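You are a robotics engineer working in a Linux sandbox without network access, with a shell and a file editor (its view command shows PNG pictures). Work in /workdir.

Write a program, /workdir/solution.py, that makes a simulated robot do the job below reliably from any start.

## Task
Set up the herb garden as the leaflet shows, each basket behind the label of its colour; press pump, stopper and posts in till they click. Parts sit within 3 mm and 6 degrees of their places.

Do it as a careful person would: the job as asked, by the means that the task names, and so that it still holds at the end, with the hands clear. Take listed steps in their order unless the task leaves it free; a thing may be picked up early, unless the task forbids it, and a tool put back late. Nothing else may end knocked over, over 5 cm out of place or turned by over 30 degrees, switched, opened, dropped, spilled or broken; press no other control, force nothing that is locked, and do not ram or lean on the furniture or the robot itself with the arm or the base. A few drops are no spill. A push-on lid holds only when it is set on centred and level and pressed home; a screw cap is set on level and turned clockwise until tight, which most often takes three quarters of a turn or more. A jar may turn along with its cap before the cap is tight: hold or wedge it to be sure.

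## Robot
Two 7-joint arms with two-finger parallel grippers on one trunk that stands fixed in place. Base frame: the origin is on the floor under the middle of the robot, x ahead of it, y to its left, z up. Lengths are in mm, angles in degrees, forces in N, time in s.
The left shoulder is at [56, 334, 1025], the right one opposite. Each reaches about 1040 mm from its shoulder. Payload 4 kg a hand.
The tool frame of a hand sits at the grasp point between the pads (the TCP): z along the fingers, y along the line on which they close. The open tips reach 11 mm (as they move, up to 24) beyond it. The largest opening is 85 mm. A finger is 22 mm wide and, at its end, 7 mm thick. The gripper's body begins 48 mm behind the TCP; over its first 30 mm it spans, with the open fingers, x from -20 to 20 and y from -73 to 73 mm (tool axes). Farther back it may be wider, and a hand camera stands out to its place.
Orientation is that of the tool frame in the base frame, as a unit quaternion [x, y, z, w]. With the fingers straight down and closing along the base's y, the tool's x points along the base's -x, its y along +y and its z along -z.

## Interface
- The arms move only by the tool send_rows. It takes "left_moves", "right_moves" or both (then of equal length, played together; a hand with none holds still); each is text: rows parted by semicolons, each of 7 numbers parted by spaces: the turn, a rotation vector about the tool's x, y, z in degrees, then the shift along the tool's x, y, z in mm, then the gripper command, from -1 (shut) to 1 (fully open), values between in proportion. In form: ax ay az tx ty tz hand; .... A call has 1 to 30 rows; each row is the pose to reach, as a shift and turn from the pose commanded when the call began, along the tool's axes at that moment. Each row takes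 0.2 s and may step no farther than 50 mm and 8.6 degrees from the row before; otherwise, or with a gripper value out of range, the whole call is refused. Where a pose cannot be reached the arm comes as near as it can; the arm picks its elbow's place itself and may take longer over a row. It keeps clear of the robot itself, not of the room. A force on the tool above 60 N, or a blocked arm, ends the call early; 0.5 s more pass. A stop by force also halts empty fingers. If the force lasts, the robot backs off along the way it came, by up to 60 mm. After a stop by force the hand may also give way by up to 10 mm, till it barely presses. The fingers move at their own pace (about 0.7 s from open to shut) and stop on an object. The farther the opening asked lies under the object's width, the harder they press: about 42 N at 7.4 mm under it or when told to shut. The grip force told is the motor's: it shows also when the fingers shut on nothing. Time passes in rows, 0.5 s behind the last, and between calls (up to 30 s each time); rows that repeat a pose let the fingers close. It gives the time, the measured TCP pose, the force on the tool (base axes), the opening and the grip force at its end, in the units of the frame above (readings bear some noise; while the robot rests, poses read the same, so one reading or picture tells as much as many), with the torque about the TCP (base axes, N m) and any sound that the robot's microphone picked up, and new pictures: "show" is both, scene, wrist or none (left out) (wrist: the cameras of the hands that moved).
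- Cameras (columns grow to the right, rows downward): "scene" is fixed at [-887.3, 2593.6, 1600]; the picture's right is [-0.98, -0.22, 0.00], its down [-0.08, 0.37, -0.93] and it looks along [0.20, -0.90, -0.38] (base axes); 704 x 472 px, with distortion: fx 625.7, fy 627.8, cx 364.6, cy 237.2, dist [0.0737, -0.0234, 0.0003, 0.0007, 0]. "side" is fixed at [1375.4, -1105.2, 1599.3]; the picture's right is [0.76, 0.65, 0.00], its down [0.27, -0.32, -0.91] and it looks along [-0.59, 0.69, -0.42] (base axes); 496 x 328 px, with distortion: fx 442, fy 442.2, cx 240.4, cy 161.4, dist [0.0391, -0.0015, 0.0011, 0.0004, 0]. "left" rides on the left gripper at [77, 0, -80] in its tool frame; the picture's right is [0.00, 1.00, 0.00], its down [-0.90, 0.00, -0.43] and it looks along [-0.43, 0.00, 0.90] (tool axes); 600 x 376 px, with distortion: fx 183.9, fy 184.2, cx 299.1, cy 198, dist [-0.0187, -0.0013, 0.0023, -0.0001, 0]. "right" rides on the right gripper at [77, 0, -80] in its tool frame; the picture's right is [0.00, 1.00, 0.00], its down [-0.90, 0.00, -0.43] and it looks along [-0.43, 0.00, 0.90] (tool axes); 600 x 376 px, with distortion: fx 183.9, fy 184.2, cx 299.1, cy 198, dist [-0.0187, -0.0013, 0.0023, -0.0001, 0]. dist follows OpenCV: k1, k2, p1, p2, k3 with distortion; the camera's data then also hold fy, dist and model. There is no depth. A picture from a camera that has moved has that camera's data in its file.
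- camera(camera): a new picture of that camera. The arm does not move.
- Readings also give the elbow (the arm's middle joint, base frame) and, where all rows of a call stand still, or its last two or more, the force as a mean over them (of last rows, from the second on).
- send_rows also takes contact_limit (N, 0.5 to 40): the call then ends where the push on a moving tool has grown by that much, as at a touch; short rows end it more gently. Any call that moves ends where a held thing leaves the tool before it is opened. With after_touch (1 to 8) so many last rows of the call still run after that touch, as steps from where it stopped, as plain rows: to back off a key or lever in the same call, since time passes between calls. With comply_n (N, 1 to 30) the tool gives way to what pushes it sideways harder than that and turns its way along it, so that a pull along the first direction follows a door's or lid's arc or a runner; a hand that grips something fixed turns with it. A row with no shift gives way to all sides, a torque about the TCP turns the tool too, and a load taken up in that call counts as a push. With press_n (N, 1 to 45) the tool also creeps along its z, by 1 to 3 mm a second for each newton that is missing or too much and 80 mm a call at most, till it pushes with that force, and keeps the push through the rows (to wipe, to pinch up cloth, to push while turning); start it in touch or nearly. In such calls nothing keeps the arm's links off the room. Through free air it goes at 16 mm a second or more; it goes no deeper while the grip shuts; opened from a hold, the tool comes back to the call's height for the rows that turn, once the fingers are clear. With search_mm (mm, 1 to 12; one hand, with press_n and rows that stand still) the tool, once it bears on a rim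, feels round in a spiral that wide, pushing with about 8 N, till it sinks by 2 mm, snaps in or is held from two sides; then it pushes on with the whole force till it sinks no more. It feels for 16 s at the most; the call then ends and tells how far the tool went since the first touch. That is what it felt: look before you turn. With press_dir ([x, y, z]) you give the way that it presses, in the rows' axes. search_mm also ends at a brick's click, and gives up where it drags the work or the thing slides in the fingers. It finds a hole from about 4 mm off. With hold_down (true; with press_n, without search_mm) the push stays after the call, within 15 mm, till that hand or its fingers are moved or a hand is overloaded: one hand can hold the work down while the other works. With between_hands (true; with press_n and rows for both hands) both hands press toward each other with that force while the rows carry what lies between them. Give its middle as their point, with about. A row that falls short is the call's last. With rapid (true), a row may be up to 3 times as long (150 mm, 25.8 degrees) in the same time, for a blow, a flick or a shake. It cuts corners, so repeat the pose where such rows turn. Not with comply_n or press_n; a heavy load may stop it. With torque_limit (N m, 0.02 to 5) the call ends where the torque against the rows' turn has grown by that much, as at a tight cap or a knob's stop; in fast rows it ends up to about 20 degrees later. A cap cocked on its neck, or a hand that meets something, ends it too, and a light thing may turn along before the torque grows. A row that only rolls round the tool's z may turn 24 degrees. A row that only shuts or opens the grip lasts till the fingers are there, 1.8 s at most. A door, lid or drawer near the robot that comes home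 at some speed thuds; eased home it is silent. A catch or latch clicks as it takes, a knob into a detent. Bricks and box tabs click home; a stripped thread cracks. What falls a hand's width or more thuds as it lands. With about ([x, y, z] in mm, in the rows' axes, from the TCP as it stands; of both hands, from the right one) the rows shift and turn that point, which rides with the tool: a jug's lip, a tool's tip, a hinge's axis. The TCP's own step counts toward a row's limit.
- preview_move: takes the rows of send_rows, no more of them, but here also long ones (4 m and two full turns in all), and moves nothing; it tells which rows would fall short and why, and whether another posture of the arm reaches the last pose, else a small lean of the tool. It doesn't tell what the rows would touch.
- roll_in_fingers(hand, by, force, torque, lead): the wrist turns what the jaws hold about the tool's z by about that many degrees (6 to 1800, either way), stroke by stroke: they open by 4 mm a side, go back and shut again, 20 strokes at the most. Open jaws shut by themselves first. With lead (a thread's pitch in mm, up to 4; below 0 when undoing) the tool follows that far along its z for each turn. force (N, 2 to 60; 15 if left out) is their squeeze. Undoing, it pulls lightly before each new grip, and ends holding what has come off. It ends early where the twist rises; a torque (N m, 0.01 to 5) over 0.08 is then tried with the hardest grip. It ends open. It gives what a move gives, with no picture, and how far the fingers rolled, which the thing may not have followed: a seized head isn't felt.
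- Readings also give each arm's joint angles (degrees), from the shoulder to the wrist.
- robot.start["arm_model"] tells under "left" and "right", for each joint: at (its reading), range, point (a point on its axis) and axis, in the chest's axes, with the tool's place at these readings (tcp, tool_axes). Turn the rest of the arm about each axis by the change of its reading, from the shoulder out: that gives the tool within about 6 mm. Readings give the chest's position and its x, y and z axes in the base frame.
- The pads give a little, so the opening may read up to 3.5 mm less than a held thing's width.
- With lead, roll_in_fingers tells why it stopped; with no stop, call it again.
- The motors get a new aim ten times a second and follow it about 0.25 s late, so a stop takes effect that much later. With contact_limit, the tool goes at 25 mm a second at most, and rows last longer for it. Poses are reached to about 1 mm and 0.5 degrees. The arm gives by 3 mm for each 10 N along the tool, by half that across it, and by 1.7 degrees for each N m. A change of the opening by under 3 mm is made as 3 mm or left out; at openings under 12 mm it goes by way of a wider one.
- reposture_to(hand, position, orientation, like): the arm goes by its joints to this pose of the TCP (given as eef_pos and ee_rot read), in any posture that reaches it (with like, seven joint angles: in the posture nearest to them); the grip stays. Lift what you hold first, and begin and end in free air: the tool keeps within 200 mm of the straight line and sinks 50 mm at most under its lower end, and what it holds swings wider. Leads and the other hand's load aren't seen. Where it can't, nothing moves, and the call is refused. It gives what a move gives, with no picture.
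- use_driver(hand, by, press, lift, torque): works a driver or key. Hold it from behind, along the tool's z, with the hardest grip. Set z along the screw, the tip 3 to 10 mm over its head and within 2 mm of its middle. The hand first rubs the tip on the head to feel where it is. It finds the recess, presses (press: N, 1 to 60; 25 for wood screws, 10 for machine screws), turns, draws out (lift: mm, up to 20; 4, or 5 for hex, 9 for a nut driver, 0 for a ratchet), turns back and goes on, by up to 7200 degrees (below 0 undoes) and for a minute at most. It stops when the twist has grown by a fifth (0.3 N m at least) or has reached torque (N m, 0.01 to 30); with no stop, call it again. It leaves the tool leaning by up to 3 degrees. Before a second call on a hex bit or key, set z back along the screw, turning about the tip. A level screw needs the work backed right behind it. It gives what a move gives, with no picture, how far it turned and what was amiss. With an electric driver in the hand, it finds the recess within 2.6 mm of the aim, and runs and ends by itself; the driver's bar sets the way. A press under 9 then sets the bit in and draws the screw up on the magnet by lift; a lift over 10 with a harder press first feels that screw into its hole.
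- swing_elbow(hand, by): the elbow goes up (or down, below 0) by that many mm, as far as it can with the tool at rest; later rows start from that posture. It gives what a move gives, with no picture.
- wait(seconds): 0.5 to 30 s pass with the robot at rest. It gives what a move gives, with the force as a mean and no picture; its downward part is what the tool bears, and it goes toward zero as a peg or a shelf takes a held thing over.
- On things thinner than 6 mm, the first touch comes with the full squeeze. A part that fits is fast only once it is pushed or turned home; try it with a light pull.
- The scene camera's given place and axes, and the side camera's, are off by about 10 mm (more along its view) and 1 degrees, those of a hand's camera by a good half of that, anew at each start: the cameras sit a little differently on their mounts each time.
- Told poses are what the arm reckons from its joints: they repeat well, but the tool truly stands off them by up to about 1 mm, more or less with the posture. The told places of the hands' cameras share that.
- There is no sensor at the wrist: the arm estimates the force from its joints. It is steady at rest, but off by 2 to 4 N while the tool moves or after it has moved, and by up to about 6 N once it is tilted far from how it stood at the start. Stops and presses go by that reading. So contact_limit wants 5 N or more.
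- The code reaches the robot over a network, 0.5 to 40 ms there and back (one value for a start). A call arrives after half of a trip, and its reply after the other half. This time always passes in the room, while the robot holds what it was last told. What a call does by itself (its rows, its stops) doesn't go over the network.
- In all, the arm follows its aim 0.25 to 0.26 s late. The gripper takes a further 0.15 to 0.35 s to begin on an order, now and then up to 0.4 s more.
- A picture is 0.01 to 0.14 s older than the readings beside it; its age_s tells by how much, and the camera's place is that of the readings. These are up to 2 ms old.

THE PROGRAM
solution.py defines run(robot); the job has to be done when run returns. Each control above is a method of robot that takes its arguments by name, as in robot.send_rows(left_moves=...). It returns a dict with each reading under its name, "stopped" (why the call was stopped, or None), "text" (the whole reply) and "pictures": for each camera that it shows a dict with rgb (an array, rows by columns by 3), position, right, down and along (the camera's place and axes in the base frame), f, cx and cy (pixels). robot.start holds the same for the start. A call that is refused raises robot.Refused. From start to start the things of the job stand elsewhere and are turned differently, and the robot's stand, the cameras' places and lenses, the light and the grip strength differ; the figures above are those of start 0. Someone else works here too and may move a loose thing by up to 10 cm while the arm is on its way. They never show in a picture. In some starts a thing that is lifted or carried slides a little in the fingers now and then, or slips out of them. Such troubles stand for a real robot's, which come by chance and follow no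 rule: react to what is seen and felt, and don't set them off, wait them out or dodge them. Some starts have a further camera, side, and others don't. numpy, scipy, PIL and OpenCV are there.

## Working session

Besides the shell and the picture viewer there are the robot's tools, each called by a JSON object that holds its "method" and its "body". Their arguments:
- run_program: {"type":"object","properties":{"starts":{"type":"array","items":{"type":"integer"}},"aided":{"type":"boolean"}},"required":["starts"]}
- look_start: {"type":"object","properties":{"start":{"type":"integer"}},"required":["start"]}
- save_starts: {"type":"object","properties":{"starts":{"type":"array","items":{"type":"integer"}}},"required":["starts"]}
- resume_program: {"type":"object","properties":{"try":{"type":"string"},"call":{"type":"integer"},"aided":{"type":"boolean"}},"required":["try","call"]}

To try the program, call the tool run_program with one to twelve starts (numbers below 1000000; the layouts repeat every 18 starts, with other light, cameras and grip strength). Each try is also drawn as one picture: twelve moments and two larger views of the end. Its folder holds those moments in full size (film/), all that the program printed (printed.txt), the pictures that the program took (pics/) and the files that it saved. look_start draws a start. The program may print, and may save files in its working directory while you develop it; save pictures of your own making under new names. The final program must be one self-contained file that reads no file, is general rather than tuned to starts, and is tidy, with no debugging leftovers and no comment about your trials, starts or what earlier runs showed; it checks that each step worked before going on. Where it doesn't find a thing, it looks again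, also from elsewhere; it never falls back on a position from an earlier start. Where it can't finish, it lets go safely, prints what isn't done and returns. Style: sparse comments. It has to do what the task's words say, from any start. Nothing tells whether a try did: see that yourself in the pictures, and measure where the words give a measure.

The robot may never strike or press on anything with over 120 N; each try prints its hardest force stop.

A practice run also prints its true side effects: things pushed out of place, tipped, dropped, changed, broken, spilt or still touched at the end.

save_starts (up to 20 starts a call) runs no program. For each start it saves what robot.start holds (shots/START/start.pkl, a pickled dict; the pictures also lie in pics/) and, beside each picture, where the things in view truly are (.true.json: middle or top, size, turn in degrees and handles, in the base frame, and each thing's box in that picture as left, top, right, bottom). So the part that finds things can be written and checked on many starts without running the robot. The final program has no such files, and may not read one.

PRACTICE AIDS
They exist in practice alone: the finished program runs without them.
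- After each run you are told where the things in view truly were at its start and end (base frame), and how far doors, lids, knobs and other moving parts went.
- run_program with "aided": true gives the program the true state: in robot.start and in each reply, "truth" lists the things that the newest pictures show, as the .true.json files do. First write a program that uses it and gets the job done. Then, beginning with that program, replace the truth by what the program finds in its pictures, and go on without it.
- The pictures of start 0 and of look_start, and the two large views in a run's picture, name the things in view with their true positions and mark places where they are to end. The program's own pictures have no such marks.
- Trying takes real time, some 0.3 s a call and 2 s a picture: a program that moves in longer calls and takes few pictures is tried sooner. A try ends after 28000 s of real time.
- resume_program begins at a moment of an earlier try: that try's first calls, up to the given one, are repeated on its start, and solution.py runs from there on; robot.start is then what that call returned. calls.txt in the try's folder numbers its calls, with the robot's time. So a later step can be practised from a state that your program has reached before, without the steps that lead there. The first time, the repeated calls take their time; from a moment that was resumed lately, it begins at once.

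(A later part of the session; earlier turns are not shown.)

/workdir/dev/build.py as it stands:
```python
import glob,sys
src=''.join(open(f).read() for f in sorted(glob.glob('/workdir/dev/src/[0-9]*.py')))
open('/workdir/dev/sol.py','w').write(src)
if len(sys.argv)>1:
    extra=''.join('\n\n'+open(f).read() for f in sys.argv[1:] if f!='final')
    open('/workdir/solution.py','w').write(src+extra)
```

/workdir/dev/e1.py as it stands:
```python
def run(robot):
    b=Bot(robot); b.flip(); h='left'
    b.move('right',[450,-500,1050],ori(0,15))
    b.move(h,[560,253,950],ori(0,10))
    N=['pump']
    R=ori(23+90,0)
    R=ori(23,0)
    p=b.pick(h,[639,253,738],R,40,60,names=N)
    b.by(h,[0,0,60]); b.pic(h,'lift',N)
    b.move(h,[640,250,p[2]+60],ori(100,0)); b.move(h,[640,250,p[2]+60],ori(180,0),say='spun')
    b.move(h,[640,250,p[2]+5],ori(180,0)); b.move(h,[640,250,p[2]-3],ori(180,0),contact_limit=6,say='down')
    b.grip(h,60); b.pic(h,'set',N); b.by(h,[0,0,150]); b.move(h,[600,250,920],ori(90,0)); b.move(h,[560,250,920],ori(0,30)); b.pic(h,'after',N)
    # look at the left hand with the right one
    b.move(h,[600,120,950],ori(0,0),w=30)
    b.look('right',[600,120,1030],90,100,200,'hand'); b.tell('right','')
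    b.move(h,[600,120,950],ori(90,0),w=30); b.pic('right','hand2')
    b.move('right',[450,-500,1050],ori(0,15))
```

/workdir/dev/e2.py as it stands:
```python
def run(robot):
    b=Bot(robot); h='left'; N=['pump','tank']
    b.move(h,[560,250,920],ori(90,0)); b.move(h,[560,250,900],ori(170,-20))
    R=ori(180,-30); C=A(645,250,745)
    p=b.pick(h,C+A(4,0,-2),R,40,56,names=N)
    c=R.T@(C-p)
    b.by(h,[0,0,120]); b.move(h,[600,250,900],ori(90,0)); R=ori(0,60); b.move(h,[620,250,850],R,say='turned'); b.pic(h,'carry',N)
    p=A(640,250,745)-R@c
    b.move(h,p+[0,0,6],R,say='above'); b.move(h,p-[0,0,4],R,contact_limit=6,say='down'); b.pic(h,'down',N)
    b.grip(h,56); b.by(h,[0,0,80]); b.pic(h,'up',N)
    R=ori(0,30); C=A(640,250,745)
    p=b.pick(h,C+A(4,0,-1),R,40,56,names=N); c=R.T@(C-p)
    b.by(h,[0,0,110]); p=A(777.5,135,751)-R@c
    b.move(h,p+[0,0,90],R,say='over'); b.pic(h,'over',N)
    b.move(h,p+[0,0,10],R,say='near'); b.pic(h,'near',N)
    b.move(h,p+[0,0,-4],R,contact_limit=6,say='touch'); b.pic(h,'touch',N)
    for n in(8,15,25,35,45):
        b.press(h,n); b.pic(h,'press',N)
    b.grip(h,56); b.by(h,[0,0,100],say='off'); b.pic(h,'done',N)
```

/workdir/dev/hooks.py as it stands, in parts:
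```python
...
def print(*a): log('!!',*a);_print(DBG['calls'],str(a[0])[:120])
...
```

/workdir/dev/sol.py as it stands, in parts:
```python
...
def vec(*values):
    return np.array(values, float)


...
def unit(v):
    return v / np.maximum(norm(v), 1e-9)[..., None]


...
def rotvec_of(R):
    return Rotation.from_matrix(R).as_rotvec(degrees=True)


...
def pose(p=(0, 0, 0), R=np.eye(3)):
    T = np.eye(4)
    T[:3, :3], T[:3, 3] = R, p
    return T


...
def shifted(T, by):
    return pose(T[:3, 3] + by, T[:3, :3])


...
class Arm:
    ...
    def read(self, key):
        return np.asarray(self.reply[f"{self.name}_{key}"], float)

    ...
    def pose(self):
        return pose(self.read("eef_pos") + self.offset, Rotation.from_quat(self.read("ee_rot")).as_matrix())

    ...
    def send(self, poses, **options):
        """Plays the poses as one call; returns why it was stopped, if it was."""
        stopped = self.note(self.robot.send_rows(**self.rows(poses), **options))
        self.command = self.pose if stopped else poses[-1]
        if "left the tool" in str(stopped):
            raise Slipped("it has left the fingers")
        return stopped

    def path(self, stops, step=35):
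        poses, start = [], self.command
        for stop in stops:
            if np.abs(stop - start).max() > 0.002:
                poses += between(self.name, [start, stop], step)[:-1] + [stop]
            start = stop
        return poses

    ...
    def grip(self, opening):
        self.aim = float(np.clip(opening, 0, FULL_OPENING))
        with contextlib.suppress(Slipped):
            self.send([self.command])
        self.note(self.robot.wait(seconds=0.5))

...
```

```bash
cd /workdir; for s in 23 27 47 34 28; do echo == $s; grep -h "INSPECT\|inhand\|CONFIRM" runs/033_start$s/log.txt | sed 's/^\[[^]]*\]//' | awk '/INSPECT/{printf "\n%s %s:", $2,$3; match($0,/err\[[^]]*\]/); printf " %s", substr($0,RSTART,RLENGTH); print_=1} /inhand/{match($0,/\] [0-9]\.[0-9][0-9]/); printf " | f%s", substr($0,RSTART+2,4); match($0,/TRUE\[[^]]*\]/); printf " %s", substr($0,RSTART+4,RLENGTH-4)} /CONFIRM/{match($0,/mis [0-9.]* [a-z]* [0-9.]*/); printf " | %s", substr($0,RSTART,RLENGTH)}' | tr -s ' '; done
```

```text
== 23

pump right: err[ 0.3 -1.4 0.6] | f0.94 [-0.8 -0.7 0.6]
deck left: err[1.1 1.7 0.6] | f0.70 [-1.3 0.7 -0.1] | mis 0.6 deck 0.66
stopper right: err[ 0.2 -1.2 0.1] | f0.60 [ 0.3 -1.2 -0.2] | f0.55 [ 1. -1.4 -0.2]
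green basket: err[-0.1 -1.4 0.5] | f0.73 [ 0.8 -1.1 0.9] | mis 0.7 basket 0.60
purple basket: err[-0. -1.6 0.5] | f0.68 [ 0.2 -1.6 -0.5] | mis 0.6 basket 0.58
yellow basket: err[ 0. -1.2 0.9] | f0.69 [-0.3 -0.9 0.2] | mis 1.3 basket 0.75
plug right: err[-0.1 -1.5 1. ] | f0.49 [ 0.2 -0.8 0.4] | mis 0.9 plug 0.54
plug right: err[ 0. -0.7 1.1] | f0.56 [-0.2 -0.6 0.7] | mis 1.1 plug 0.54
plug right: err[ 0. -1.6 0.9] | f0.65 [-0.1 -1.3 0.4] | mis 0.9 plug 0.49
dome left: err[2.2 1.5 0.5] | f0.57 [-0.5 1.9 0.3] | mis 0.6 dome 0.87
dome right: err[ 0.1 -0.8 0.1] | f0.77 [ 1.5 -1.6 0.2] | f0.74 [ 1.5 -1.6 0.1] | mis 0.6 dome 0.84
dome right: err[-0. -1.1 -1.5] | f0.56 [ 1.8 -1.6 -1. ] | mis 1.3 dome 0.88
post right: err[-0.1 -1.4 0.7] | f0.61 [-0.1 -1. 1.6]
post right: err[-0.2 -1.3 0.6] | f0.64 [-0. -1.4 0.9]
bar right: err[ 0.4 -0.9 -0.1] | f0.87 [ 0.7 -0.2 1.1] | mis 1.3 bar 0.84== 27

pump right: err[-1.8 0.9 -0.5] | f0.66 [-0.3 -1.4 0.4] | f0.67 [-0.3 -1. -0.4]
deck left: err[-1.5 0.1 -0.4] | f0.58 [ 1.4 0.3 -0.5]
deck left: err[-1.8 0.7 -0.2] | f0.77 [0.6 0.1 0. ] | mis 1.1 deck 0.66
stopper right: err[-1.5 0.9 -0.6] | f0.45 [ 1.8 1.4 -0.6]
green basket: err[-1.2 1.3 0.2] | f0.67 [1.5 1.8 0.3] | mis 1.0 basket 0.65
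purple basket: err[-1.2 0.9 0.1] | f0.52 [ 1. 1.6 -0.4] | mis 1.0 basket 0.61
yellow basket: err[-1.3 1. -0.5] | f0.58 [ 1.7 1.3 -0.9] | mis 1.6 basket 0.76
plug right: err[-1.2 0.7 0.1] | f0.35 [ 0.5 1. -0.7] | mis 0.7 plug 0.45
plug right: err[-1.2 1.2 0.4] | f0.52 [-0.3 1.4 0.1] | mis 0.7 plug 0.48
plug right: err[-1.4 0.8 0.1] | f0.26 [0.8 0.9 0.1] | mis 0.6 plug 0.34
dome left: err[-1.5 0.5 -0.5] | f0.63 [ 1.7 -0.4 0.1] | mis 2.6 dome 0.82
dome right: err[-1.1 1.6 -1.3] | f0.58 [ 0.5 1.4 -1.4] | mis 1.4 dome 0.78
dome right: err[-1.3 1. -0.6] | f0.79 [ 0.4 1.1 -0.3] | mis 1.3 dome 0.79
post right: err[-1.1 1. -0.2] | f0.58 [ 0.4 1.7 -0.1]
post right: err[-1. 0.9 -0.2] | f0.65 [1.7 0.8 0.4]
bar right: err[-1. 0.5 -0.9] | f0.84 [ 0.6 0.2 -1.2] | mis 4.5 bar 0.81 | mis 1.5 bar 0.88== 47

pump left: err[-2.3 -0.9 -0.9] | f0.65 [1.2 0.8 0.3]
pump right: err[-0.1 1.5 -0.2]
pump right: err[-0. 1. -0.5] | f0.51 [-0.6 0.5 -0.3]
pump right: err[-0.1 1.2 -0.5] | f0.84 [ 0.5 1.2 -0.6]
deck left: err[-2. -0.2 -0.1] | f0.69 [2.1 0.1 0.3] | mis 1.7 deck 0.60
stopper right: err[0.2 0.9 0.1] | f0.53 [-0.6 1. -0.4]
green basket: err[-0. 0.8 0.8] | f0.61 [-0.1 1.1 -0.1] | mis 1.1 basket 0.62
purple basket: err[0.2 0.8 0.8] | f0.62 [-0.5 1.2 -0.1] | mis 1.0 basket 0.64
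yellow basket: err[-0.3 0.7 0.5] | f0.60 [ 0.4 0.6 -0. ] | mis 1.4 basket 0.73
plug right: err[0. 0.9 0.3] | f0.38 [-0.2 0.4 -0.5] | mis 1.4 plug 0.56
plug right: err[0.2 0.8 0.2] | f0.48 [-0.5 1. -0. ] | mis 1.1 plug 0.51
plug right: err[-0.4 1. 1.2] | f0.56 [-1.2 0.7 0.2] | mis 1.1 plug 0.42
dome right: err[ 0.4 0.7 -0.2] | f0.79 [0.1 0.5 0.2] | mis 1.2 dome 0.83
dome left: err[-1.6 0.3 -1.1] | f0.66 [ 1.6 -0.9 -0.7] | mis 0.8 dome 0.78
dome right: err[ 0. 0.9 -1. ] | f0.62 [-1.1 0. -0.3] | mis 0.7 dome 0.90
post right: err[-0.1 0.8 0.6] | f0.58 [-1. 0.6 0.1]
post right: err[0.1 0.7 0.1] | f0.62 [ 0.1 1.3 -0. ]
bar right: err[0.1 0.6 0.5] | f0.84 [-0.5 0.1 -0.3] | mis 1.7 bar 0.90== 34

pump right: err[-0.3 0.5 -0. ] | f0.82 [ 0.2 -0.5 -0.3] | f0.82 [ 0.1 -0.5 -0.8] | f0.81 [ 0.3 -0.6 -0.1]
deck left: err[-1. 0.7 0.4] | f0.70 [0.2 0.7 0. ] | mis 0.9 deck 0.66
stopper right: err[ 0. 0.7 -0.4] | f0.70 [ 0.8 0.5 -0.8]
green basket: err[0.1 1. 0.3] | f0.73 [ 0.1 -0.1 -0.1] | mis 1.0 basket 0.66
purple basket: err[0.1 0.9 0. ] | f0.71 [-0.2 0.8 -0.8] | mis 0.9 basket 0.63
yellow basket: err[-0.1 0.9 0.1] | f0.66 [ 0.1 1.1 -0.8] | mis 0.9 basket 0.74
plug left: err[-1.2 1.1 0.7] | f0.49 [0.8 0.8 0.1] | mis 1.1 plug 0.53
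plug right: err[-0. 0.7 0.6] | f0.55 [ 0. 0.1 -0.3] | mis 1.2 plug 0.57
plug right: err[0.1 1. 0.8] | f0.59 [-0.2 -0.2 -0. ] | mis 1.1 plug 0.47
dome left: err[-0.3 1.2 -0.4] | f0.90 [ 1.7 0.2 -0.1] | mis 0.9 dome 0.86
dome right: err[-0.2 0.7 -0. ] | f0.87 [ 0.4 0.1 -0.9] | mis 0.9 dome 0.84
dome left: err[ 0.3 0.9 -1.1] | f0.52 [ 1.7 0.1 -0.8] | f0.66 [ 0.8 0.4 -0.3] | mis 1.9 dome 0.87
post right: err[ 0.5 1.1 -0.4] | f0.64 [-0.4 -0.1 -0.7] | f0.27 [-0.9 -0.4 -2.1]
post right: err[0.1 1. 0.1] | f0.64 [-0.1 0.2 0.4]
bar left: err[-0.6 0.9 -0.5] | f0.89 [ 0.9 -0.3 0.7] | mis 1.4 bar 0.89== 28

pump left: err[-0.9 -0.3 -1. ] | f0.78 [ 1.1 -0.1 0.6]
deck left: err[-0.4 0.7 0.4] | f0.77 [ 0.2 -0.1 0.9] | mis 1.4 deck 0.65
stopper left: err[-0.2 0.5 0.1] | f0.62 [ 1. 0.5 -0.2]
green basket: err[0.1 1.7 0.8] | f0.68 [-0.2 1.1 0.2] | mis 1.6 basket 0.66
purple basket: err[-0.3 1.5 0.3] | f0.64 [-0.5 1.3 -0.3] | mis 0.6 basket 0.63
yellow basket: err[-0.2 1.8 0.6] | f0.66 [0.5 2. 0.1] | mis 1.1 basket 0.77
plug right: err[-0.1 1.5 0.6] | f0.31 [-0.8 1.3 -0.1] | mis 1.5 plug 0.47
plug right: err[0.1 1.7 0.7] | f0.46 [-1.2 1.4 0. ] | mis 1.0 plug 0.54
plug right: err[-0.3 1.6 1.1] | f0.64 [-0.6 1.4 0.9] | mis 1.1 plug 0.44
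dome left: err[ 0. 0.5 -0.2] | f0.44 [ 1.2 0.4 -0.3] | mis 1.0 dome 0.85
dome left: err[-0.6 0.3 0.1] | f0.69 [ 0.9 0.7 -0.3] | mis 0.9 dome 0.81
dome right: err[ 0.2 2. -0.8] | f0.70 [-0.3 1.3 -0.6] | mis 0.9 dome 0.89
post right: err[-0.5 1.7 0.7] | f0.68 [-0.7 2.2 0.4]
post right: err[-0.4 1.5 1.3] | f0.63 [-1.2 1.7 4.1]
bar right: err[-0.5 1.6 0.3] | f0.76 [-1.6 0.1 -1.7] | mis 0.9 bar 0.85
```

```bash
cd /workdir; sed -n '4,62p' runs/033_start34/log.txt | cut -c1-170; echo; sed -n '4,42p' runs/033_start27/log.txt | cut -c1-170; grep -n -B20 -A22 "eased False \[-0.7 -1.4" runs/033_start34/log.txt | cut -c1-170
```

```text
[62 p18 234s] INSPECT pump right [538.7 145.5 745. ] err[-0.3  0.5 -0. ] tilt 90/90 yaw -185.3/-5 pump 0.70/209
[67 p19 243s]    down left -0.9 xy [-0.1  0.4] load [ 0.4 -0.1  0.1] w 60.4 
[69 p19 248s]   picked c23 tilt50 tw58 d517 last w 40.0/40.0 f 31.5 [ -4  77 -55  91  36   8  43] pump 0.75/91
[73 p20 264s]   inhand [ 0.1 -0.1  0.1] [-0.1  0.6  0.1] 0.82  TRUE[ 0.2 -0.5 -0.3] tilt 0/0
[73 p20 264s]   over tilt-40 tw140 d659 [ 27  67 -34  53  77  51 102] tank 0.52/422 err[0.1 0.4 0.5] tilt 0/0 yaw -89.9/-90
[76 p20 274s]    down left 5.2 xy [-0.3  0.4] load [-3.4 -2.3  5.2] w 40.0 
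[77 p20 276s]    bear [-5.1 -3.2  8.5] [766.1  85.9 772. ] [-0.1  0.  -8. ] [34. 34. 37.] 
[78 p20 279s]    bear [-3.6 -3.3 12. ] [765.8  85.9 771.9] [ -1.4  -1.  -11.9] [30. 33. 37.] 
[79 p20 281s]    bear [-2.6 -2.3 13.6] [765.7  85.8 771.8] [ -2.5  -1.9 -14.9] [27. 23. 38.] 
[80 p20 283s]    bear [-1.9 -1.2 14.9] [765.5  85.7 771.7] [ -3.3  -2.6 -16.9] [22. 17. 41.] 
[81 p20 285s]    bear [-2.7 -1.6 17.1] [765.5  85.3 771.9] [ -4.1  -2.8 -19.2] [20. 18. 40.] 
[82 p20 287s]    bear [-1.4 -0.6 18.4] [765.3  85.1 771.8] [ -4.9  -3.2 -20.9] [31. 14. 41.] 
[83 p20 289s]    bear [-1.1 -0.4 19.8] [765.2  85.  771.7] [ -5.6  -3.6 -22.9] [23. 13. 37.] 
[84 p20 291s]    bear [-0.4  0.7 20.8] [764.8  84.9 771.1] [ -5.9  -3.9 -24.4] [31. 14. 34.] 
[85 p20 293s]    bear [-1.7 -0.8 23.2] [764.8  84.9 771. ] [ -6.4  -4.  -26.9] [31. 16. 34.] 
[86 p20 295s]    bear [-0.9 -0.2 24.9] [764.7  84.9 771. ] [ -7.2  -4.5 -29. ] [30. 19. 34.] 
[87 p20 297s]    bear [-1.8 -0.7 26.9] [764.7  85.  771. ] [ -7.9  -4.9 -31. ] [26. 21. 33.] 
[88 p20 301s]    stop stopped in row 1 (right hand): the arm was blocked; the commanded pose is now the measured one heard None
[88 p20 301s]    bear [-1.2 -0.7  1.2] [764.9  85.3 772.1] [0. 0. 0.] [19. 38. 32.]  the arm was blocked; the commanded pose
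[89 p20 310s]    stop stopped in row 13 (right hand): the arm was blocked; the commanded pose is now the measured one heard None
[89 p20 310s]    bear [-2.2 -2.1  4.2] [763.9  85.4 771.6] [0. 0. 0.] [43. 47. 25.] : the arm was blocked; the commanded pos
[89 p20 310s]    eased False [-2.2 -2.1  4.2] [763.9  85.4 771.6]
[93 p21 318s]   inhand [-0.4 -0.  -0.3] [ 0.1  0.7 -0.2] 0.82  TRUE[ 0.1 -0.5 -0.8] tilt 1/0
[93 p21 318s]   over tilt-41 tw140 d656 [ 28  66 -32  54  76  51 101] tank 0.53/419 err[-0.   0.5  0.7] tilt 0/0 yaw -89.9/-90
[98 p21 333s]    down left 5.0 xy [-0.   0.4] load [-3.1 -2.   5.5] w 40.0 
[99 p21 335s]    bear [-4.9 -3.   8.7] [765.9  86.1 771.3] [ 0.  -0.1 -7.9] [13. 55. 17.] 
[100 p21 338s]    bear [-5.1 -2.9 12. ] [765.8  86.  771.1] [ -1.4  -1.  -11.8] [16. 54. 17.] 
[101 p21 340s]    bear [-2.7 -1.2 13.6] [765.5  85.8 771. ] [ -2.7  -1.7 -14.9] [15. 41. 21.] 
[102 p21 342s]    bear [-1.8 -0.9 15. ] [765.3  85.8 771. ] [ -3.5  -2.2 -17. ] [20. 33. 22.] 
[103 p21 344s]    bear [-2.5 -0.4 16.8] [765.2  85.7 771. ] [ -4.2  -2.6 -19. ] [17. 30. 24.] 
[104 p21 346s]    bear [-2.4 -0.4 18.2] [765.1  85.6 770.9] [ -5.1  -2.8 -20.9] [13. 25. 24.] 
[105 p21 348s]    bear [-1.9 -0.4 19.7] [765.   85.6 770.8] [ -6.   -3.2 -22.9] [12. 22. 26.] 
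[106 p21 351s]    bear [-1.4 -0.4 21.2] [764.8  85.5 770.8] [ -6.7  -3.5 -25. ] [ 8. 21. 23.] 
[107 p21 354s]    bear [ 0.   1.  22.8] [764.9  85.3 770.7] [ -7.6  -3.6 -26.9] [12. 14. 19.] 
[108 p21 355s]    bear [-1.2  0.2 25. ] [764.8  85.1 770.6] [ -8.1  -3.5 -28.9] [15. 12. 20.] 
[109 p21 357s]    bear [-0.9  0.3 26.9] [764.7  85.1 770.4] [ -8.8  -3.7 -30.8] [12. 13. 15.] 
[110 p21 360s]    bear [-0.1  0.3 28.4] [764.6  85.1 770.4] [ -9.5  -3.8 -33. ] [ 9. 11. 16.] 
[111 p21 363s]    stop stopped in row 1 (right hand): the arm was blocked; the commanded pose is now the measured one heard None
[111 p21 363s]    bear [-2.4 -1.   3. ] [764.7  85.5 771.7] [0. 0. 0.] [24. 43. 19.]  the arm was blocked; the commanded pose
[112 p21 372s]    stop stopped in row 13 (right hand): the arm was blocked; the commanded pose is now the measured one heard None
[112 p21 372s]    bear [-3.  -2.3  1.9] [764.1  85.5 770.9] [0. 0. 0.] [33. 37. 26.] : the arm was blocked; the commanded pos
[113 p21 383s]    stop stopped in row 14 (right hand): the arm was blocked; the commanded pose is now the measured one heard None
[113 p21 383s]    bear [-1.  -1.8  1.8] [763.7  85.2 770.9] [0. 0. 0.] [20. 35. 31.] : the arm was blocked; the commanded pos
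[113 p21 383s]    eased False [-1.  -1.8  1.8] [763.7  85.2 770.9]
[117 p22 390s]   inhand [-0.4 -0.  -0.3] [ 0.2  0.9 -0.3] 0.81  TRUE[ 0.3 -0.6 -0.1] tilt 1/0
[117 p22 390s]   over tilt-42 tw139 d653 [ 29  65 -28  55  74  48  99] tank 0.53/410 err[0.  0.4 0.8] tilt 0/0 yaw -89.9/-90
[119 p22 396s]    down left 5.0 xy [0.2 0.4] load [-0.9 -0.5  4. ] w 40.4 
[120 p22 398s]    bear [-4.2 -2.6  8. ] [766.1  85.9 770.6] [-0.2 -0.1 -7.9] [32. 79. 18.] 
[121 p22 401s]    bear [-2.3 -1.1 10.9] [765.9  85.8 770.5] [ -1.4  -0.8 -11.9] [35. 76. 21.] 
[122 p22 404s]    bear [-4.1 -2.2 14.1] [765.9  85.8 770.5] [ -2.3  -1.3 -15. ] [32. 76. 21.] 
[123 p22 406s]    bear [-1.1 -0.7 14.9] [765.7  85.7 770.4] [ -3.3  -1.9 -16.9] [35. 75. 23.] 
[124 p22 408s]    bear [-2.  -1.3 17. ] [765.7  85.7 770.4] [ -3.9  -2.3 -19. ] [32. 73. 23.] 
[125 p22 410s]    bear [-0.5 -0.4 18.2] [765.5  85.7 770.3] [ -4.6  -2.8 -20.9] [34. 72. 20.] 
[126 p22 412s]    bear [ 0.3 -0.3 19.8] [765.4  85.6 770.2] [ -5.   -3.  -22.9] [35. 70. 20.] 
[127 p22 414s]    bear [-1. -1. 22.] [765.2  85.7 770.3] [ -5.2  -3.5 -25.1] [33. 69. 21.] 
[128 p22 415s]    bear [-1.8 -0.8 23.9] [765.2  85.6 770.2] [ -5.9  -3.9 -26.9] [35. 69. 19.] 
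[129 p22 417s]    bear [-1.5 -0.6 25.2] [765.2  85.5 770.1] [ -6.7  -4.2 -28.9] [35. 64. 17.] 
[130 p22 420s]    bear [-1.3 -0.8 26.7] [765.   85.5 769.9] [ -7.3  -4.6 -30.8] [31. 59. 20.] 
[131 p22 422s]    bear [ 0.6  0.3 27.3] [764.8  85.3 769.4] [ -7.8  -4.9 -32.5] [33. 43. 18.] 

[62 p18 240s] INSPECT pump right [610.2 135.9 744.5] err[-1.8  0.9 -0.5] tilt 90/90 yaw -260.6/-80 pump 0.56/190
[67 p19 249s]    down left -0.4 xy [-0.1  0.5] load [ 1.5  1.1 -0.3] w 60.3 
[69 p19 254s]   picked c23 tilt60 tw-47 d516 last w 40.0/40.0 f 38.1 [ 90  81  57  94 -14  -7 -64] pump 0.55/118
[73 p20 272s]   inhand [-0.1 -0.  -0. ] [ 0.   1.3 -0. ] 0.66  TRUE[-0.3 -1.4  0.4] tilt 1/0
[73 p20 272s]   over tilt-31 tw146 d663 [ 25  64 -23  49  48  51 123] tank 0.53/433 err[-0.9  0.8  0.3] tilt 0/0 yaw -90.1/-90
[77 p20 283s]    down left 5.7 xy [0.2 0.1] load [-3.5 -1.6  6.6] w 40.0 
[78 p20 285s]    bear [-5.  -2.9  9.2] [768.   36.  773.9] [ 0.  -0.1 -7.8] [-15.   2. -35.] 
[79 p20 287s]    bear [-3.8 -2.  12.2] [767.8  35.9 773.8] [ -1.3  -0.9 -11.9] [-12.  -6. -34.] 
[80 p20 289s]    bear [-3.8 -2.3 14.6] [767.5  35.9 773.8] [ -2.3  -1.7 -15. ] [-18.  -3. -36.] 
[81 p20 291s]    bear [-2.9 -1.5 16.2] [767.4  35.8 773.7] [ -3.3  -2.3 -16.9] [-18.  -5. -31.] 
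[82 p20 293s]    bear [-1.8 -1.3 17.5] [767.2  35.8 773.6] [ -4.2  -2.9 -18.9] [-13. -11. -26.] 
[83 p20 295s]    bear [-1.6 -1.2 19.1] [767.   35.7 773.6] [ -4.8  -3.4 -21. ] [ -6. -13. -22.] 
[84 p20 297s]    bear [-1.4 -0.5 20.3] [766.8  35.5 773.4] [ -5.4  -3.8 -22.8] [ -3. -16. -19.] 
[85 p20 299s]    bear [-1.3 -0.6 22.6] [766.9  35.4 773.1] [ -6.3  -4.1 -24.7] [  0. -19. -18.] 
[86 p20 301s]    bear [-1.8 -0.6 24.7] [766.7  35.4 773.1] [ -6.9  -4.6 -27. ] [ -9. -14. -20.] 
[87 p20 303s]    bear [-1.1 -0.8 26.3] [766.6  35.4 773.1] [ -7.7  -5.  -29. ] [ -2. -17. -16.] 
[88 p20 305s]    bear [ 0.   0.3 27.7] [766.5  35.3 773.2] [ -8.4  -5.5 -31.1] [ -4. -23. -18.] 
[89 p20 308s]    stop stopped in row 1 (right hand): the arm was blocked; the commanded pose is now the measured one heard None
[89 p20 308s]    bear [-1.4 -0.7  3.6] [766.4  35.8 774.6] [0. 0. 0.] [-14. -11. -20.]  the arm was blocked; the commanded pose
[90 p20 317s]    stop stopped in row 13 (right hand): the arm was blocked; the commanded pose is now the measured one heard None
[90 p20 317s]    bear [-3.2 -0.3  5.3] [766.3  35.6 773.6] [0. 0. 0.] [-41.   9. -27.] : the arm was blocked; the commanded pos
[90 p20 317s]    eased False [-3.2 -0.3  5.3] [766.3  35.6 773.6]
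[94 p21 325s]   inhand [-0.4 -0.  -0.3] [ 0.2  1.6 -0.2] 0.67  TRUE[-0.3 -1.  -0.4] tilt 1/0
[94 p21 325s]   over tilt-32 tw145 d656 [ 26  63 -21  51  49  49 121] tank 0.52/427 err[-0.8  0.7  0.3] tilt 0/0 yaw -90.0/-90
[98 p21 335s]    down left 5.6 xy [0.8 0.1] load [-0.7 -0.8  6.4] w 40.0 
[99 p21 337s]    bear [-3.4 -1.3  9.3] [768.1  35.9 773.2] [-0.1 -0.1 -7.9] [-27.  16. -13.] 
[100 p21 339s]    bear [-4.6 -2.2 13.1] [768.1  35.9 773.1] [ -1.2  -0.5 -11.9] [-29.  17. -12.] 
[101 p21 342s]    bear [-2.9 -1.5 14.9] [767.8  35.9 773. ] [ -2.3  -1.2 -14.9] [-30.  14. -14.] 
[102 p21 344s]    bear [-2.3 -1.3 16.6] [767.7  35.9 773. ] [ -3.2  -1.7 -17. ] [-28.   8. -15.] 
[103 p21 346s]    bear [-1.4 -0.3 17.9] [767.2  35.7 772.8] [ -3.6  -2.  -18.8] [-33.   0. -15.] 
[104 p21 347s]    bear [-2.5 -0.8 20.4] [767.3  35.7 772.7] [ -4.4  -2.3 -20.9] [-35.   3. -15.] 
[105 p21 349s]    bear [-2.2 -0.4 21.5] [767.2  35.8 772.7] [ -5.2  -2.8 -23. ] [-38.  -3. -14.] 
[106 p21 352s]    bear [-1.5 -0.8 23.1] [767.   35.8 772.3] [ -5.9  -3.1 -24.6] [-29.   4. -10.] 
[107 p21 354s]    bear [-1.1 -1.  24.9] [767.1  35.7 771.9] [ -6.8  -3.4 -26.6] [-29.   0.  -9.] 
[108 p21 355s]    stop None heard snap
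[108 p21 355s]    bear [ 0.1  0.1 27. ] [767.   35.6 771.6] [ -7.5  -3.8 -28.7] [-46.   8.  -5.] 
[109 p21 362s]    eased True [ 4.9  2.2 -1.2] [767.5  35.7 771.7]
[121 p23 385s] INSPECT deck left [783.5 379.1 745.6] err[-1.5  0.1 -0.4] tilt 0/0 yaw -171.5/-171 deck 0.60/914
[126 p24 392s]    down left 0.2 xy [ 0.3 -0.3] load [ 0.2 -0.6  0.2] w 30.3 
166-[509 p90 1235s]    down left -0.4 xy [ 0.1 -0. ] load [ 0.5 -0.4  0.5] w 35.6 
167-[511 p90 1243s]   picked c9 tilt40 tw-2 d500 last w 14.8/15.0 f 31.6 [ 3 44  2 96  6 -1 -8] post 0.59/65
168-[515 p91 1258s]   inhand [ 0.  0. -0.] [0.  0.1 0. ] 0.64  TRUE[-0.4 -0.1 -0.7] tilt 0/0
169-[515 p91 1258s]   over tilt39 tw9 d685 [ 30  61 -15  44   9  37   6] tank 0.82/14 err[0.1 1.  0.1] tilt 0/0 yaw -90.1/-90
170-[517 p91 1266s]    down left 5.1 xy [0.7 0.3] load [ 0.5 -1.9  3.3] w 14.8 
171-[518 p91 1270s]    bear [-1.6 -2.8  6.2] [749.6 199.8 893.4] [-0.4 -0.3 -8. ] [-6. 53. 31.] 
172-[519 p91 1275s]    bear [-0.9 -2.6  9.2] [750.3 200.5 893. ] [ -0.7  -0.7 -11.6] [-4. 59. 33.] 
173-[520 p91 1279s]    bear [-1.8 -3.2 11.8] [750.6 200.5 893. ] [ -1.4  -1.5 -15. ] [-7. 67. 34.] 
174-[521 p91 1283s]    bear [-1.2 -2.5 13. ] [750.2 200.  892.9] [ -1.6  -2.  -16.9] [-2. 63. 33.] 
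175-[522 p91 1287s]    bear [-1.2 -2.1 14.3] [750.2 199.9 892.9] [ -2.1  -2.6 -19. ] [ 3. 65. 35.] 
176-[523 p91 1290s]    bear [-1.3 -2.  15.5] [749.8 199.6 892.8] [ -2.1  -3.1 -20.9] [15. 53. 30.] 
177-[524 p91 1294s]    bear [-1.4 -1.5 16.5] [749.6 199.  892.9] [ -2.4  -3.2 -23.1] [13. 63. 34.] 
178-[525 p91 1297s]    bear [-2.  -1.8 17.9] [749.6 198.8 892.9] [ -2.9  -3.6 -25. ] [11. 67. 34.] 
179-[526 p91 1300s]    bear [-1.7 -1.3 19.8] [749.3 198.7 892.8] [ -3.3  -4.2 -26.9] [ 2. 55. 30.] 
180-[527 p91 1304s]    bear [-0.8 -1.1 20.5] [749.2 198.1 892.8] [ -3.8  -4.2 -29. ] [13. 55. 34.] 
181-[528 p91 1308s]    bear [-1.3 -1.3 22.3] [749.2 198.  892.7] [ -4.2  -4.6 -30.9] [11. 58. 34.] 
182-[529 p91 1314s]    stop stopped in row 1 (right hand): the arm was blocked; the commanded pose is now the measured one heard None
183-[529 p91 1314s]    bear [ 0.1 -1.1  0. ] [749.3 197.9 893. ] [0. 0. 0.] [-7. 55. 29.]  the arm was blocked; the commanded pose
184-[530 p91 1331s]    stop stopped in row 12 (right hand): the arm was blocked; the commanded pose is now the measured one heard None
185-[530 p91 1331s]    bear [-0.7 -1.4  2.3] [749.6 198.1 892.2] [0. 0. 0.] [-11.  55.  25.] : the arm was blocked; the commanded pos
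186:[530 p91 1331s]    eased False [-0.7 -1.4  2.3] [749.6 198.1 892.2]
187-[534 p92 1340s]   inhand [-0.5  0.   0.5] [-0.  -2.5 -0. ] 0.27 SLID 0.57 TRUE[-0.9 -0.4 -2.1] tilt 4/0
188-[534 p92 1340s]   over tilt42 tw9 d672 [ 31  61 -15  43   9  37   7] tank 0.82/13 err[0.1 0.9 0.1] tilt 0/0 yaw -90.1/-90
189-[536 p92 1348s]    down left 3.9 xy [0.4 0.6] load [-1.3  0.4  3. ] w 14.8 
190-[537 p92 1353s]    bear [-3.  -1.1  7.2] [748.  198.6 892.5] [-0.4 -0.2 -8. ] [-28.  66.  34.] 
191-[538 p92 1358s]    bear [-3.3 -1.4  9.8] [748.1 198.8 892.2] [ -1.6  -0.8 -11.7] [-35.  61.  36.] 
192-[539 p92 1362s]    bear [-2.8 -1.2 12.1] [747.6 198.4 892.1] [ -2.3  -1.  -14.9] [-22.  57.  26.] 
193-[540 p92 1366s]    bear [-2.8 -1.5 14.3] [747.2 198.3 892.3] [ -2.9  -1.3 -17.2] [-18.  57.  20.] 
194-[541 p92 1369s]    bear [-2.1 -0.6 14.2] [746.7 197.9 892.2] [ -3.3  -1.4 -18.9] [-6. 46. 25.] 
195-[542 p92 1373s]    bear [-2.6 -0.8 16.4] [746.5 197.8 892.2] [ -3.9  -1.6 -21. ] [-10.  40.  20.] 
196-[543 p92 1376s]    bear [-2.2 -1.2 17.3] [746.  197.5 892.1] [ -4.4  -1.6 -22.9] [-6. 43. 23.] 
197-[544 p92 1379s]    bear [-2.5 -1.3 19. ] [745.9 197.7 892. ] [ -5.2  -2.2 -24.9] [-11.  44.  23.] 
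198-[545 p92 1382s]    bear [-2.3 -1.7 20.9] [745.4 197.6 891.9] [ -5.6  -2.5 -26.9] [-19.  38.  17.] 
199-[546 p92 1386s]    bear [-2.3 -0.6 22.4] [745.1 197.2 891.8] [ -6.2  -2.7 -28.9] [-26.  39.  14.] 
200-[547 p92 1389s]    bear [-2.3 -1.4 24.2] [744.6 197.  891.7] [ -6.6  -2.8 -30.9] [-22.  38.  18.] 
201-[548 p92 1394s]    stop stopped in row 1 (right hand): the arm was blocked; the commanded pose is now the measured one heard snap
202-[548 p92 1394s]    bear [2.5 1.1 0.2] [745.5 196.8 890.9] [0. 0. 0.] [-15.  71.  22.]  the arm was blocked; the commanded pose
203-[548 p92 1394s]    eased True [2.5 1.1 0.2] [745.5 196.8 890.9]
204-[557 p94 1410s] INSPECT post right [ 685.1 -312.   801.1] err[0.1 1.  0.1] tilt 0/0 post 0.59/311
205-[562 p95 1420s]    down left -0.3 xy [-0.3 -0.4] load [ 0.7 -0.5  0. ] w 34.8 
206-[564 p95 1428s]   picked c8 tilt20 tw-2 d531 last w 14.8/15.0 f 29.3 [ 1 41 -2 90  3 29 -4] post 0.66/115
207-[567 p96 1439s]   inhand [-0.1 -0.2 -0.1] [-0.1 -0.1 -0. ] 0.64  TRUE[-0.1  0.2  0.4] tilt 0/0
208-[567 p96 1439s]   over tilt20 tw7 d669 [19 53 -9 48  6 59  5] tank 0.86/50 err[ 0.4  0.9 -0.4] tilt 0/0 yaw -90.0/-90
```

```bash
cd /workdir; sed -n '62,70p' runs/033_start34/log.txt | cut -c1-200; for s in 23 27 47 34 28 74; do echo -n "$s: "; grep -B1 "heard snap" runs/033_start$s/log.txt | grep bear | awk '{gsub(/[][]/," "); printf "%s(%s) ", $7,$13}'; echo; done; ls runs/01[0-6]*/ -d; grep -l press_n dev/e*.py; grep -n "press" dev/e1.py dev/e2.py dev/e3.py dev/base2.py | head -20; grep -i -h "press\|creep" runs/01[0-4]*/printed.txt | cut -c1-420 | head -20
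```

```text
[131 p22 422s]    bear [ 0.6  0.3 27.3] [764.8  85.3 769.4] [ -7.8  -4.9 -32.5] [33. 43. 18.] 
[132 p22 425s]    stop stopped in row 1 (right hand): the arm was blocked; the commanded pose is now the measured one heard None
[132 p22 425s]    bear [-1.4 -1.2  1.8] [764.8  85.5 770.5] [0. 0. 0.] [29. 66. 28.]  the arm was blocked; the commanded pose
[133 p22 436s]    stop stopped in row 14 (right hand): the arm was blocked; the commanded pose is now the measured one heard snap
[133 p22 436s]    bear [-1.7 -0.6  2. ] [764.8  85.2 767.1] [0. 0. 0.] [31. 76. 25.] : the arm was blocked; the commanded pos
[133 p22 436s]    eased True [-1.7 -0.6  2. ] [764.8  85.2 767.1]
[145 p24 460s] INSPECT deck left [738.  418.7 746.4] err[-1.   0.7  0.4] tilt 0/0 yaw -92.0/-92 deck 0.63/1096
[150 p25 466s]    down left -0.5 xy [-0.1  0.2] load [-0.9 -0.6 -0.1] w 70.4 
[152 p25 471s]   picked c9 tilt20 tw-10 d612 last w 50.0/50.0 f 32.2 [-21  61 -26  68  31  37  -9] deck 0.59/408
23: 31.7(-33.) 18.9(-17.) 19.2(-25.) 15.9(-14.9) 
27: 24.9(-26.6) 13.7(-11.9) 23.1(-29.) 21.8(-21.) 
47: 24.6(-24.9) 23.(-22.9) 16.8(-16.9) 23.1(-20.9) 
34: 1.8(0.) 12.6(-11.8) 24.2(-30.9) 13.2(-11.8) 
28: 17.9(-14.6) 22.4(-27.) 14.4(-14.7) 
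74: 
runs/010_start0/
runs/011_start0/
runs/012_start0/
runs/013_start0/
runs/014_start0/
runs/015_start0/
runs/016_start0/
dev/e2.py:18:        b.press(h,n); b.pic(h,'press',N)
dev/e3.py:15:    b.press(h,8); b.pic(h,'press',N)
dev/e3.py:28:        b.press(h,n); b.pic(h,'press',N)
dev/base2.py:3:np.set_printoptions(suppress=True,linewidth=170)
dev/base2.py:40:    def press(s,h,n,rows=8,**kw):
dev/base2.py:42:        s.send(h,[[0]*6+[s.g[h]]]*rows,press_n=n,press_dir=[float(v) for v in d],**kw); s.tell(h,'press %g'%n)
l press 8 [770.1 134.9 770.9]  q [ 51  79  76  76 -90  52  29] F [-4.3, -0.7, 6.9] w 40.0 41.8 left joints allow a turn about the tool's z of: [140.0, -200.0]
   truth press water pump [778.0, 135.0, 757.0] 90.0 0 [739.0, 775.0]
   truth press garden tank [754.0, 135.0, 764.0] -90.0 0 [732.0, 797.0]
l press 15 [770.2 134.9 770.7]  q [ 51  79  76  76 -90  52  29] F [-7.7, -0.1, 14.4] w 40.0 42.0 left joints allow a turn about the tool's z of: [150.0, -200.0]
   truth press water pump [778.0, 135.0, 757.0] 90.0 0 [739.0, 775.0]
   truth press garden tank [754.0, 135.0, 764.0] -90.0 0 [732.0, 797.0]
l press 25 [769.8 134.8 769.7]  q [ 51  79  76  76 -90  52  29] F [-10.3, -0.8, 24.9] w 40.0 42.3 left joints allow a turn about the tool's z of: [150.0, -200.0] | heard: snap
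   truth press water pump [777.0, 135.0, 756.0] 90.0 0 [738.0, 774.0]
   truth press garden tank [754.0, 135.0, 764.0] -90.0 0 [732.0, 797.0]
l press 35 [769.8 134.8 769.4]  q [ 51  78  75  77 -90  51  30] F [-16.0, 0.3, 34.8] w 40.0 41.5 left joints allow a turn about the tool's z of: [150.0, -200.0]
   truth press water pump [777.0, 135.0, 756.0] 90.0 0 [738.0, 774.0]
   truth press garden tank [754.0, 135.0, 764.0] -90.0 0 [732.0, 797.0]
l press 45 [770.2 134.8 768.3]  q [ 51  79  75  77 -91  50  30] F [-20.3, 4.5, 44.7] w 40.0 41.7 left joints allow a turn about the tool's z of: [150.0, -200.0]
   truth press water pump [777.0, 135.0, 756.0] 90.0 0 [738.0, 774.0]
   truth press garden tank [754.0, 135.0, 764.0] -90.0 0 [732.0, 797.0]
l press 8 [780.7 134.9 826.2]  q [ 50  74  78  73 -84  56  26] F [-4.6, -0.4, 5.4] w 50.0 41.2 
   truth press grow deck [755.0, 134.0, 804.0] -90.0 0 [790.0, 819.0]
l press 8 [778.7  70.8 833.7]  q [ 53  77  82  66 -82  59  14] F [-3.3, -0.4, 7.7] w 14.4 41.8 
   truth press filler stopper [785.0, 71.0, 808.0] 151.0 0 [796.0, 819.0]
l press 15 [778.8  70.8 833.6]  q [ 53  77  82  66 -82  59  14] F [-5.8, 0.4, 14.8] w 14.4 41.7 
```

```bash
cd /workdir; for r in 026 027 028; do echo == $r; grep -h "bear\|stop\|eased\|down left\|over" runs/${r}_start3/printed.txt runs/${r}_start3/log.txt 2>/dev/null | cut -c1-230 | head -24; done; cat dev/mkres.py; cat dev/res.py | cut -c1-300 | head -30
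```

```text
== 026
== 027
== 028
# python mkres.py run start call -> res.py (state of the job at the first picture at/after that call); build with hooks.py res.py
import sys,pickle,numpy as np
run,s,call=map(int,sys.argv[1:4])
C=pickle.load(open(f'/workdir/runs/{run:03d}_start{s}/pics.pkl','rb'));last={c['hand']:c for c in C}
c=[c for c in C if c['call']>call][0]
state=[(k,col,np.round(T,5).tolist()) for k,col,T in c['parts']]
cal={h:(last[h]['mount'].round(4).tolist(),last[h]['gain'].round(4).tolist()) for h in last}
open('/workdir/dev/res.py','w').write(f'''
STATE={state!r}
CAL={cal!r}
_w=Job.work
def work(j):
    for h,a in j.arms.items():
        a.mount,a.gain=map(np.array,CAL[h]);a.offset=a.view().offset;a.command=a.pose
    for k,c,T in STATE:
        p=next(p for p in j.parts if (p.kind,p.colour)==(k,c) and p.T is None);p.T=np.array(T)
    for s in j.steps():
        for p in j.others():
            if (p.kind,p.colour)==s[:2] and not p.placed and (s.base.placed or s.base is j.tank) and misplacement(p,s.base.T@s.seat)<4: p.seat(s.base,p.T);break
    j.surveys=1;sv=j.survey
    def first(): j.survey=sv
    j.survey=first
    {sys.argv[4] if len(sys.argv)>4 else 'pass'}
    _w(j)
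Job.work=work
''')

STATE=[('tank', None, [[0.99999, 0.00296, 0.00119, 750.95848], [-0.00296, 0.99999, 0.00246, 36.57392], [-0.00118, -0.00246, 1.0, 730.96374], [0.0, 0.0, 0.0, 1.0]]), ('board', None, [[0.99999, 0.00296, 0.00119, 666.94462], [-0.00296, 0.99999, 0.00246, 36.79328], [-0.00118, -0.00246, 1.0, 719.06323], 
CAL={'left': ([2.5392, 3.5969, -9.7849, -0.7575, 0.3574, -0.2115], [0.9097, 0.8915, 0.8386]), 'right': ([3.8295, -3.4057, -6.7317, 0.4332, 0.3114, -0.1625], [0.8667, 0.8215, 0.7608])}
_w=Job.work
def work(j):
    for h,a in j.arms.items():
        a.mount,a.gain=map(np.array,CAL[h]);a.offset=a.view().offset;a.command=a.pose
    for k,c,T in STATE:
        p=next(p for p in j.parts if (p.kind,p.colour)==(k,c) and p.T is None);p.T=np.array(T)
    for s in j.steps():
        for p in j.others():
            if (p.kind,p.colour)==s[:2] and not p.placed and (s.base.placed or s.base is j.tank) and misplacement(p,s.base.T@s.seat)<4: p.seat(s.base,p.T);break
    j.surveys=1;sv=j.survey
    def first(): j.survey=sv
    j.survey=first
    pass
    _w(j)
Job.work=work
```

```bash
cd /workdir/dev; cat > x2.py <<'E'
np.set_printoptions(suppress=True, precision=1, linewidth=250)
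def run(robot):
    a=Arm(robot,'right');a.aim=30
    d=unit(vec(-7.9,-4.9,-31))
    def tell(n):
        r=a.reply;print(n,r['time_s'],a.pose[:3,3],rotvec_of(a.pose[:3,:3]@T0[:3,:3].T),a.read('wrist_force'),np.round(100*a.read('wrist_torque')),r['stopped'],r.get('heard'),[k for k in r if k not in robot.start])
    T0=a.pose;tell('start')
    for i,f in enumerate((30,34,38,42,45,1,1)):
        a.command=a.pose
        a.send([a.command]*(8 if f>1 else 15),press_n=f,press_dir=(d@a.command[:3,:3]).tolist());tell(f)
        if i in (0,5): print(a.reply['text'])
    a.command=a.pose
    a.send([a.command]*5);tell('still')
    a.grip(50);tell('open')
    a.send(a.path([shifted(a.command,45*Z)],15)+[shifted(a.command,45*Z)]*3);tell('up');print(a.command[:3,3])
E
python build.py x2.py
```

```text
(no output)
```

{"method": "resume_program", "body": {"try": "033_start34", "call": 87, "aided": true}}

```text
start 34: the program ran to its end; ended at 161 s after 11 calls; force stops 0; side effects: none; picture: runs/034_start34/film.png
truly, at the start (base frame, mm): grow deck middle [739.0, 418.0, 746.0], turned -92.0 degrees; basil basket middle [765.0, -175.0, 756.0], turned -90.0 degrees; peat plug middle [841.0, -141.0, 743.0], turned 43.0 degrees; clear dome middle [521.0, -77.0, 744.0], turned 57.0 degrees; thyme basket middle [765.0, -247.0, 756.0], turned -90.0 degrees; peat plug middle [672.0, -155.0, 755.0], turned 94.0 degrees; clear dome middle [685.0, -237.0, 747.0], turned -105.0 degrees; dill basket middle [743.0, -96.0, 756.0], turned -175.0 degrees; peat plug middle [596.0, -356.0, 743.0], turned 80.0 degrees; clear dome middle [595.0, -275.0, 747.0], turned -90.0 degrees; light bar middle [570.0, 355.0, 740.0], turned -90.0 degrees; water pump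 middle [539.0, 145.0, 745.0], turned -5.0 degrees; filler stopper middle [574.0, 30.0, 743.0], turned -93.0 degrees; lamp post middle [760.0, -313.0, 801.0], turned -90.0 degrees; lamp post middle [685.0, -313.0, 801.0], turned -90.0 degrees; garden board middle [670.0, 85.0, 735.0], turned -90.0 degrees
truly, at the end (base frame, mm): grow deck middle [739.0, 418.0, 746.0], turned -92.0 degrees; basil basket middle [765.0, -175.0, 756.0], turned -90.0 degrees; peat plug middle [841.0, -141.0, 743.0], turned 43.0 degrees; clear dome middle [521.0, -77.0, 744.0], turned 57.0 degrees; thyme basket middle [765.0, -247.0, 756.0], turned -90.0 degrees; peat plug middle [672.0, -155.0, 755.0], turned 94.0 degrees; clear dome middle [685.0, -237.0, 747.0], turned -105.0 degrees; dill basket middle [743.0, -96.0, 756.0], turned -175.0 degrees; peat plug middle [596.0, -356.0, 743.0], turned 80.0 degrees; clear dome middle [595.0, -275.0, 747.0], turned -90.0 degrees; light bar middle [570.0, 355.0, 740.0], turned -90.0 degrees; water pump middle [780.0, 94.0, 761.0], turned 89.0 degrees; filler stopper middle [574.0, 30.0, 743.0], turned -93.0 degrees; lamp post middle [760.0, -313.0, 801.0], turned -90.0 degrees; lamp post middle [685.0, -313.0, 801.0], turned -90.0 degrees; garden tank middle [754.0, 85.0, 764.0], turned -90.0 degrees
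ce', 'stops so far']
38 143.3 [764.1  84.3 768.1] [ 0.8 -3.1 -0.1] [-0.9 -2.1  4.5] [20. 37. 28.] stopped in row 8 (right hand): the arm was blocked; the commanded pose is now the measured one snap ['left_mean force', 'right_mean force', 'heard', 'stops so far', 'stopped in row 8 (right hand)']
42 146.0 [763.9  83.8 766.6] [ 1.1 -3.1  0.3] [-2.2 -4.8  8.2] [29. 46. 41.] stopped in row 8 (right hand): the arm was blocked (hand on something outside); the commanded pose is now the measured one None ['left_mean force', 'right_mean force', 'stops so far', 'stopped in row 8 (right hand)']
45 148.6 [763.9  84.1 767.6] [ 1.6 -3.8  0.1] [ 0.5 -2.5  7. ] [ 9. 71. 24.] stopped in row 8 (right hand): the arm was blocked (hand on something outside); the commanded pose is now the measured one pop ['left_mean force', 'right_mean force', 'heard', 'stops so far', 'stopped in row 8 (right hand)']
1 152.1 [767.2  85.9 778. ] [ 1.7 -3.8  0.1] [ 2.2 -2.1  3.2] [21. 71. 35.] None None ['left_mean force', 'right_mean force', 'stops so far']
time_s: 152.1
left_eef_pos: [450.1, 549.9, 1049.9]
left_ee_rot: [0.991, 0.001, 0.131, 0.0]
left_wrist_force: [-0.7, 0.8, -0.5]
left_mean force: [-0.71, 0.84, -0.44]
left_wrist_torque: [-0.16, -0.17, -0.13]
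left_gripper_width: 85.2
left_grip_force: 0.1
left_joint angles: [-71.6, 15.9, -46.6, 94.6, 5.3, 61.0, 25.4]
left_elbow: [88.0, 438.2, 1431.1]
right_eef_pos: [767.2, 85.9, 778.0]
right_ee_rot: [0.003, 0.918, 0.02, 0.395]
right_wrist_force: [2.2, -2.1, 3.2]
right_mean force: [0.5, -2.95, 3.26]
right_wrist_torque: [0.21, 0.71, 0.35]
right_gripper_width: 40.0
right_grip_force: 32.7
right_joint angles: [30.7, 69.1, -21.4, 61.8, 88.9, 39.5, 78.5]
right_elbow: [400.0, -134.1, 1177.1]
right joints allow a turn about the tool's z of: [340.0, -90.0]
chest position: [-0.0, -0.0, 1024.9]
chest axes: [[1.0, 0.0, 0.0], [0.0, 1.0, 0.0], [0.0, 0.0, 1.0]]
stops so far: 4
1 155.7 [770.4  87.3 788.2] [ 1.7 -3.8  0.1] [ 1.7 -0.8  1.9] [ 8. 44.  6.] None None ['left_mean force', 'right_mean force', 'stops so far']
still 157.2 [770.5  87.5 788.9] [ 1.7 -3.8  0.1] [ 1.5 -0.8  2. ] [ 4. 42.  9.] None None ['left_mean force', 'right_mean force', 'stops so far']
open 159.4 [770.5  87.5 788.9] [ 1.7 -3.8  0.1] [ 1.6 -0.8  2.5] [ 4. 41.  8.] None None ['left_mean force', 'right_mean force', 'stops so far']
up 161.3 [770.1  87.4 833.9] [ 1.7 -3.8  0.1] [ 0.5 -3.2  2.6] [44. 44. 28.] None None ['left_mean force', 'right_mean force', 'stops so far']
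[770.4  87.3 833.2]
```

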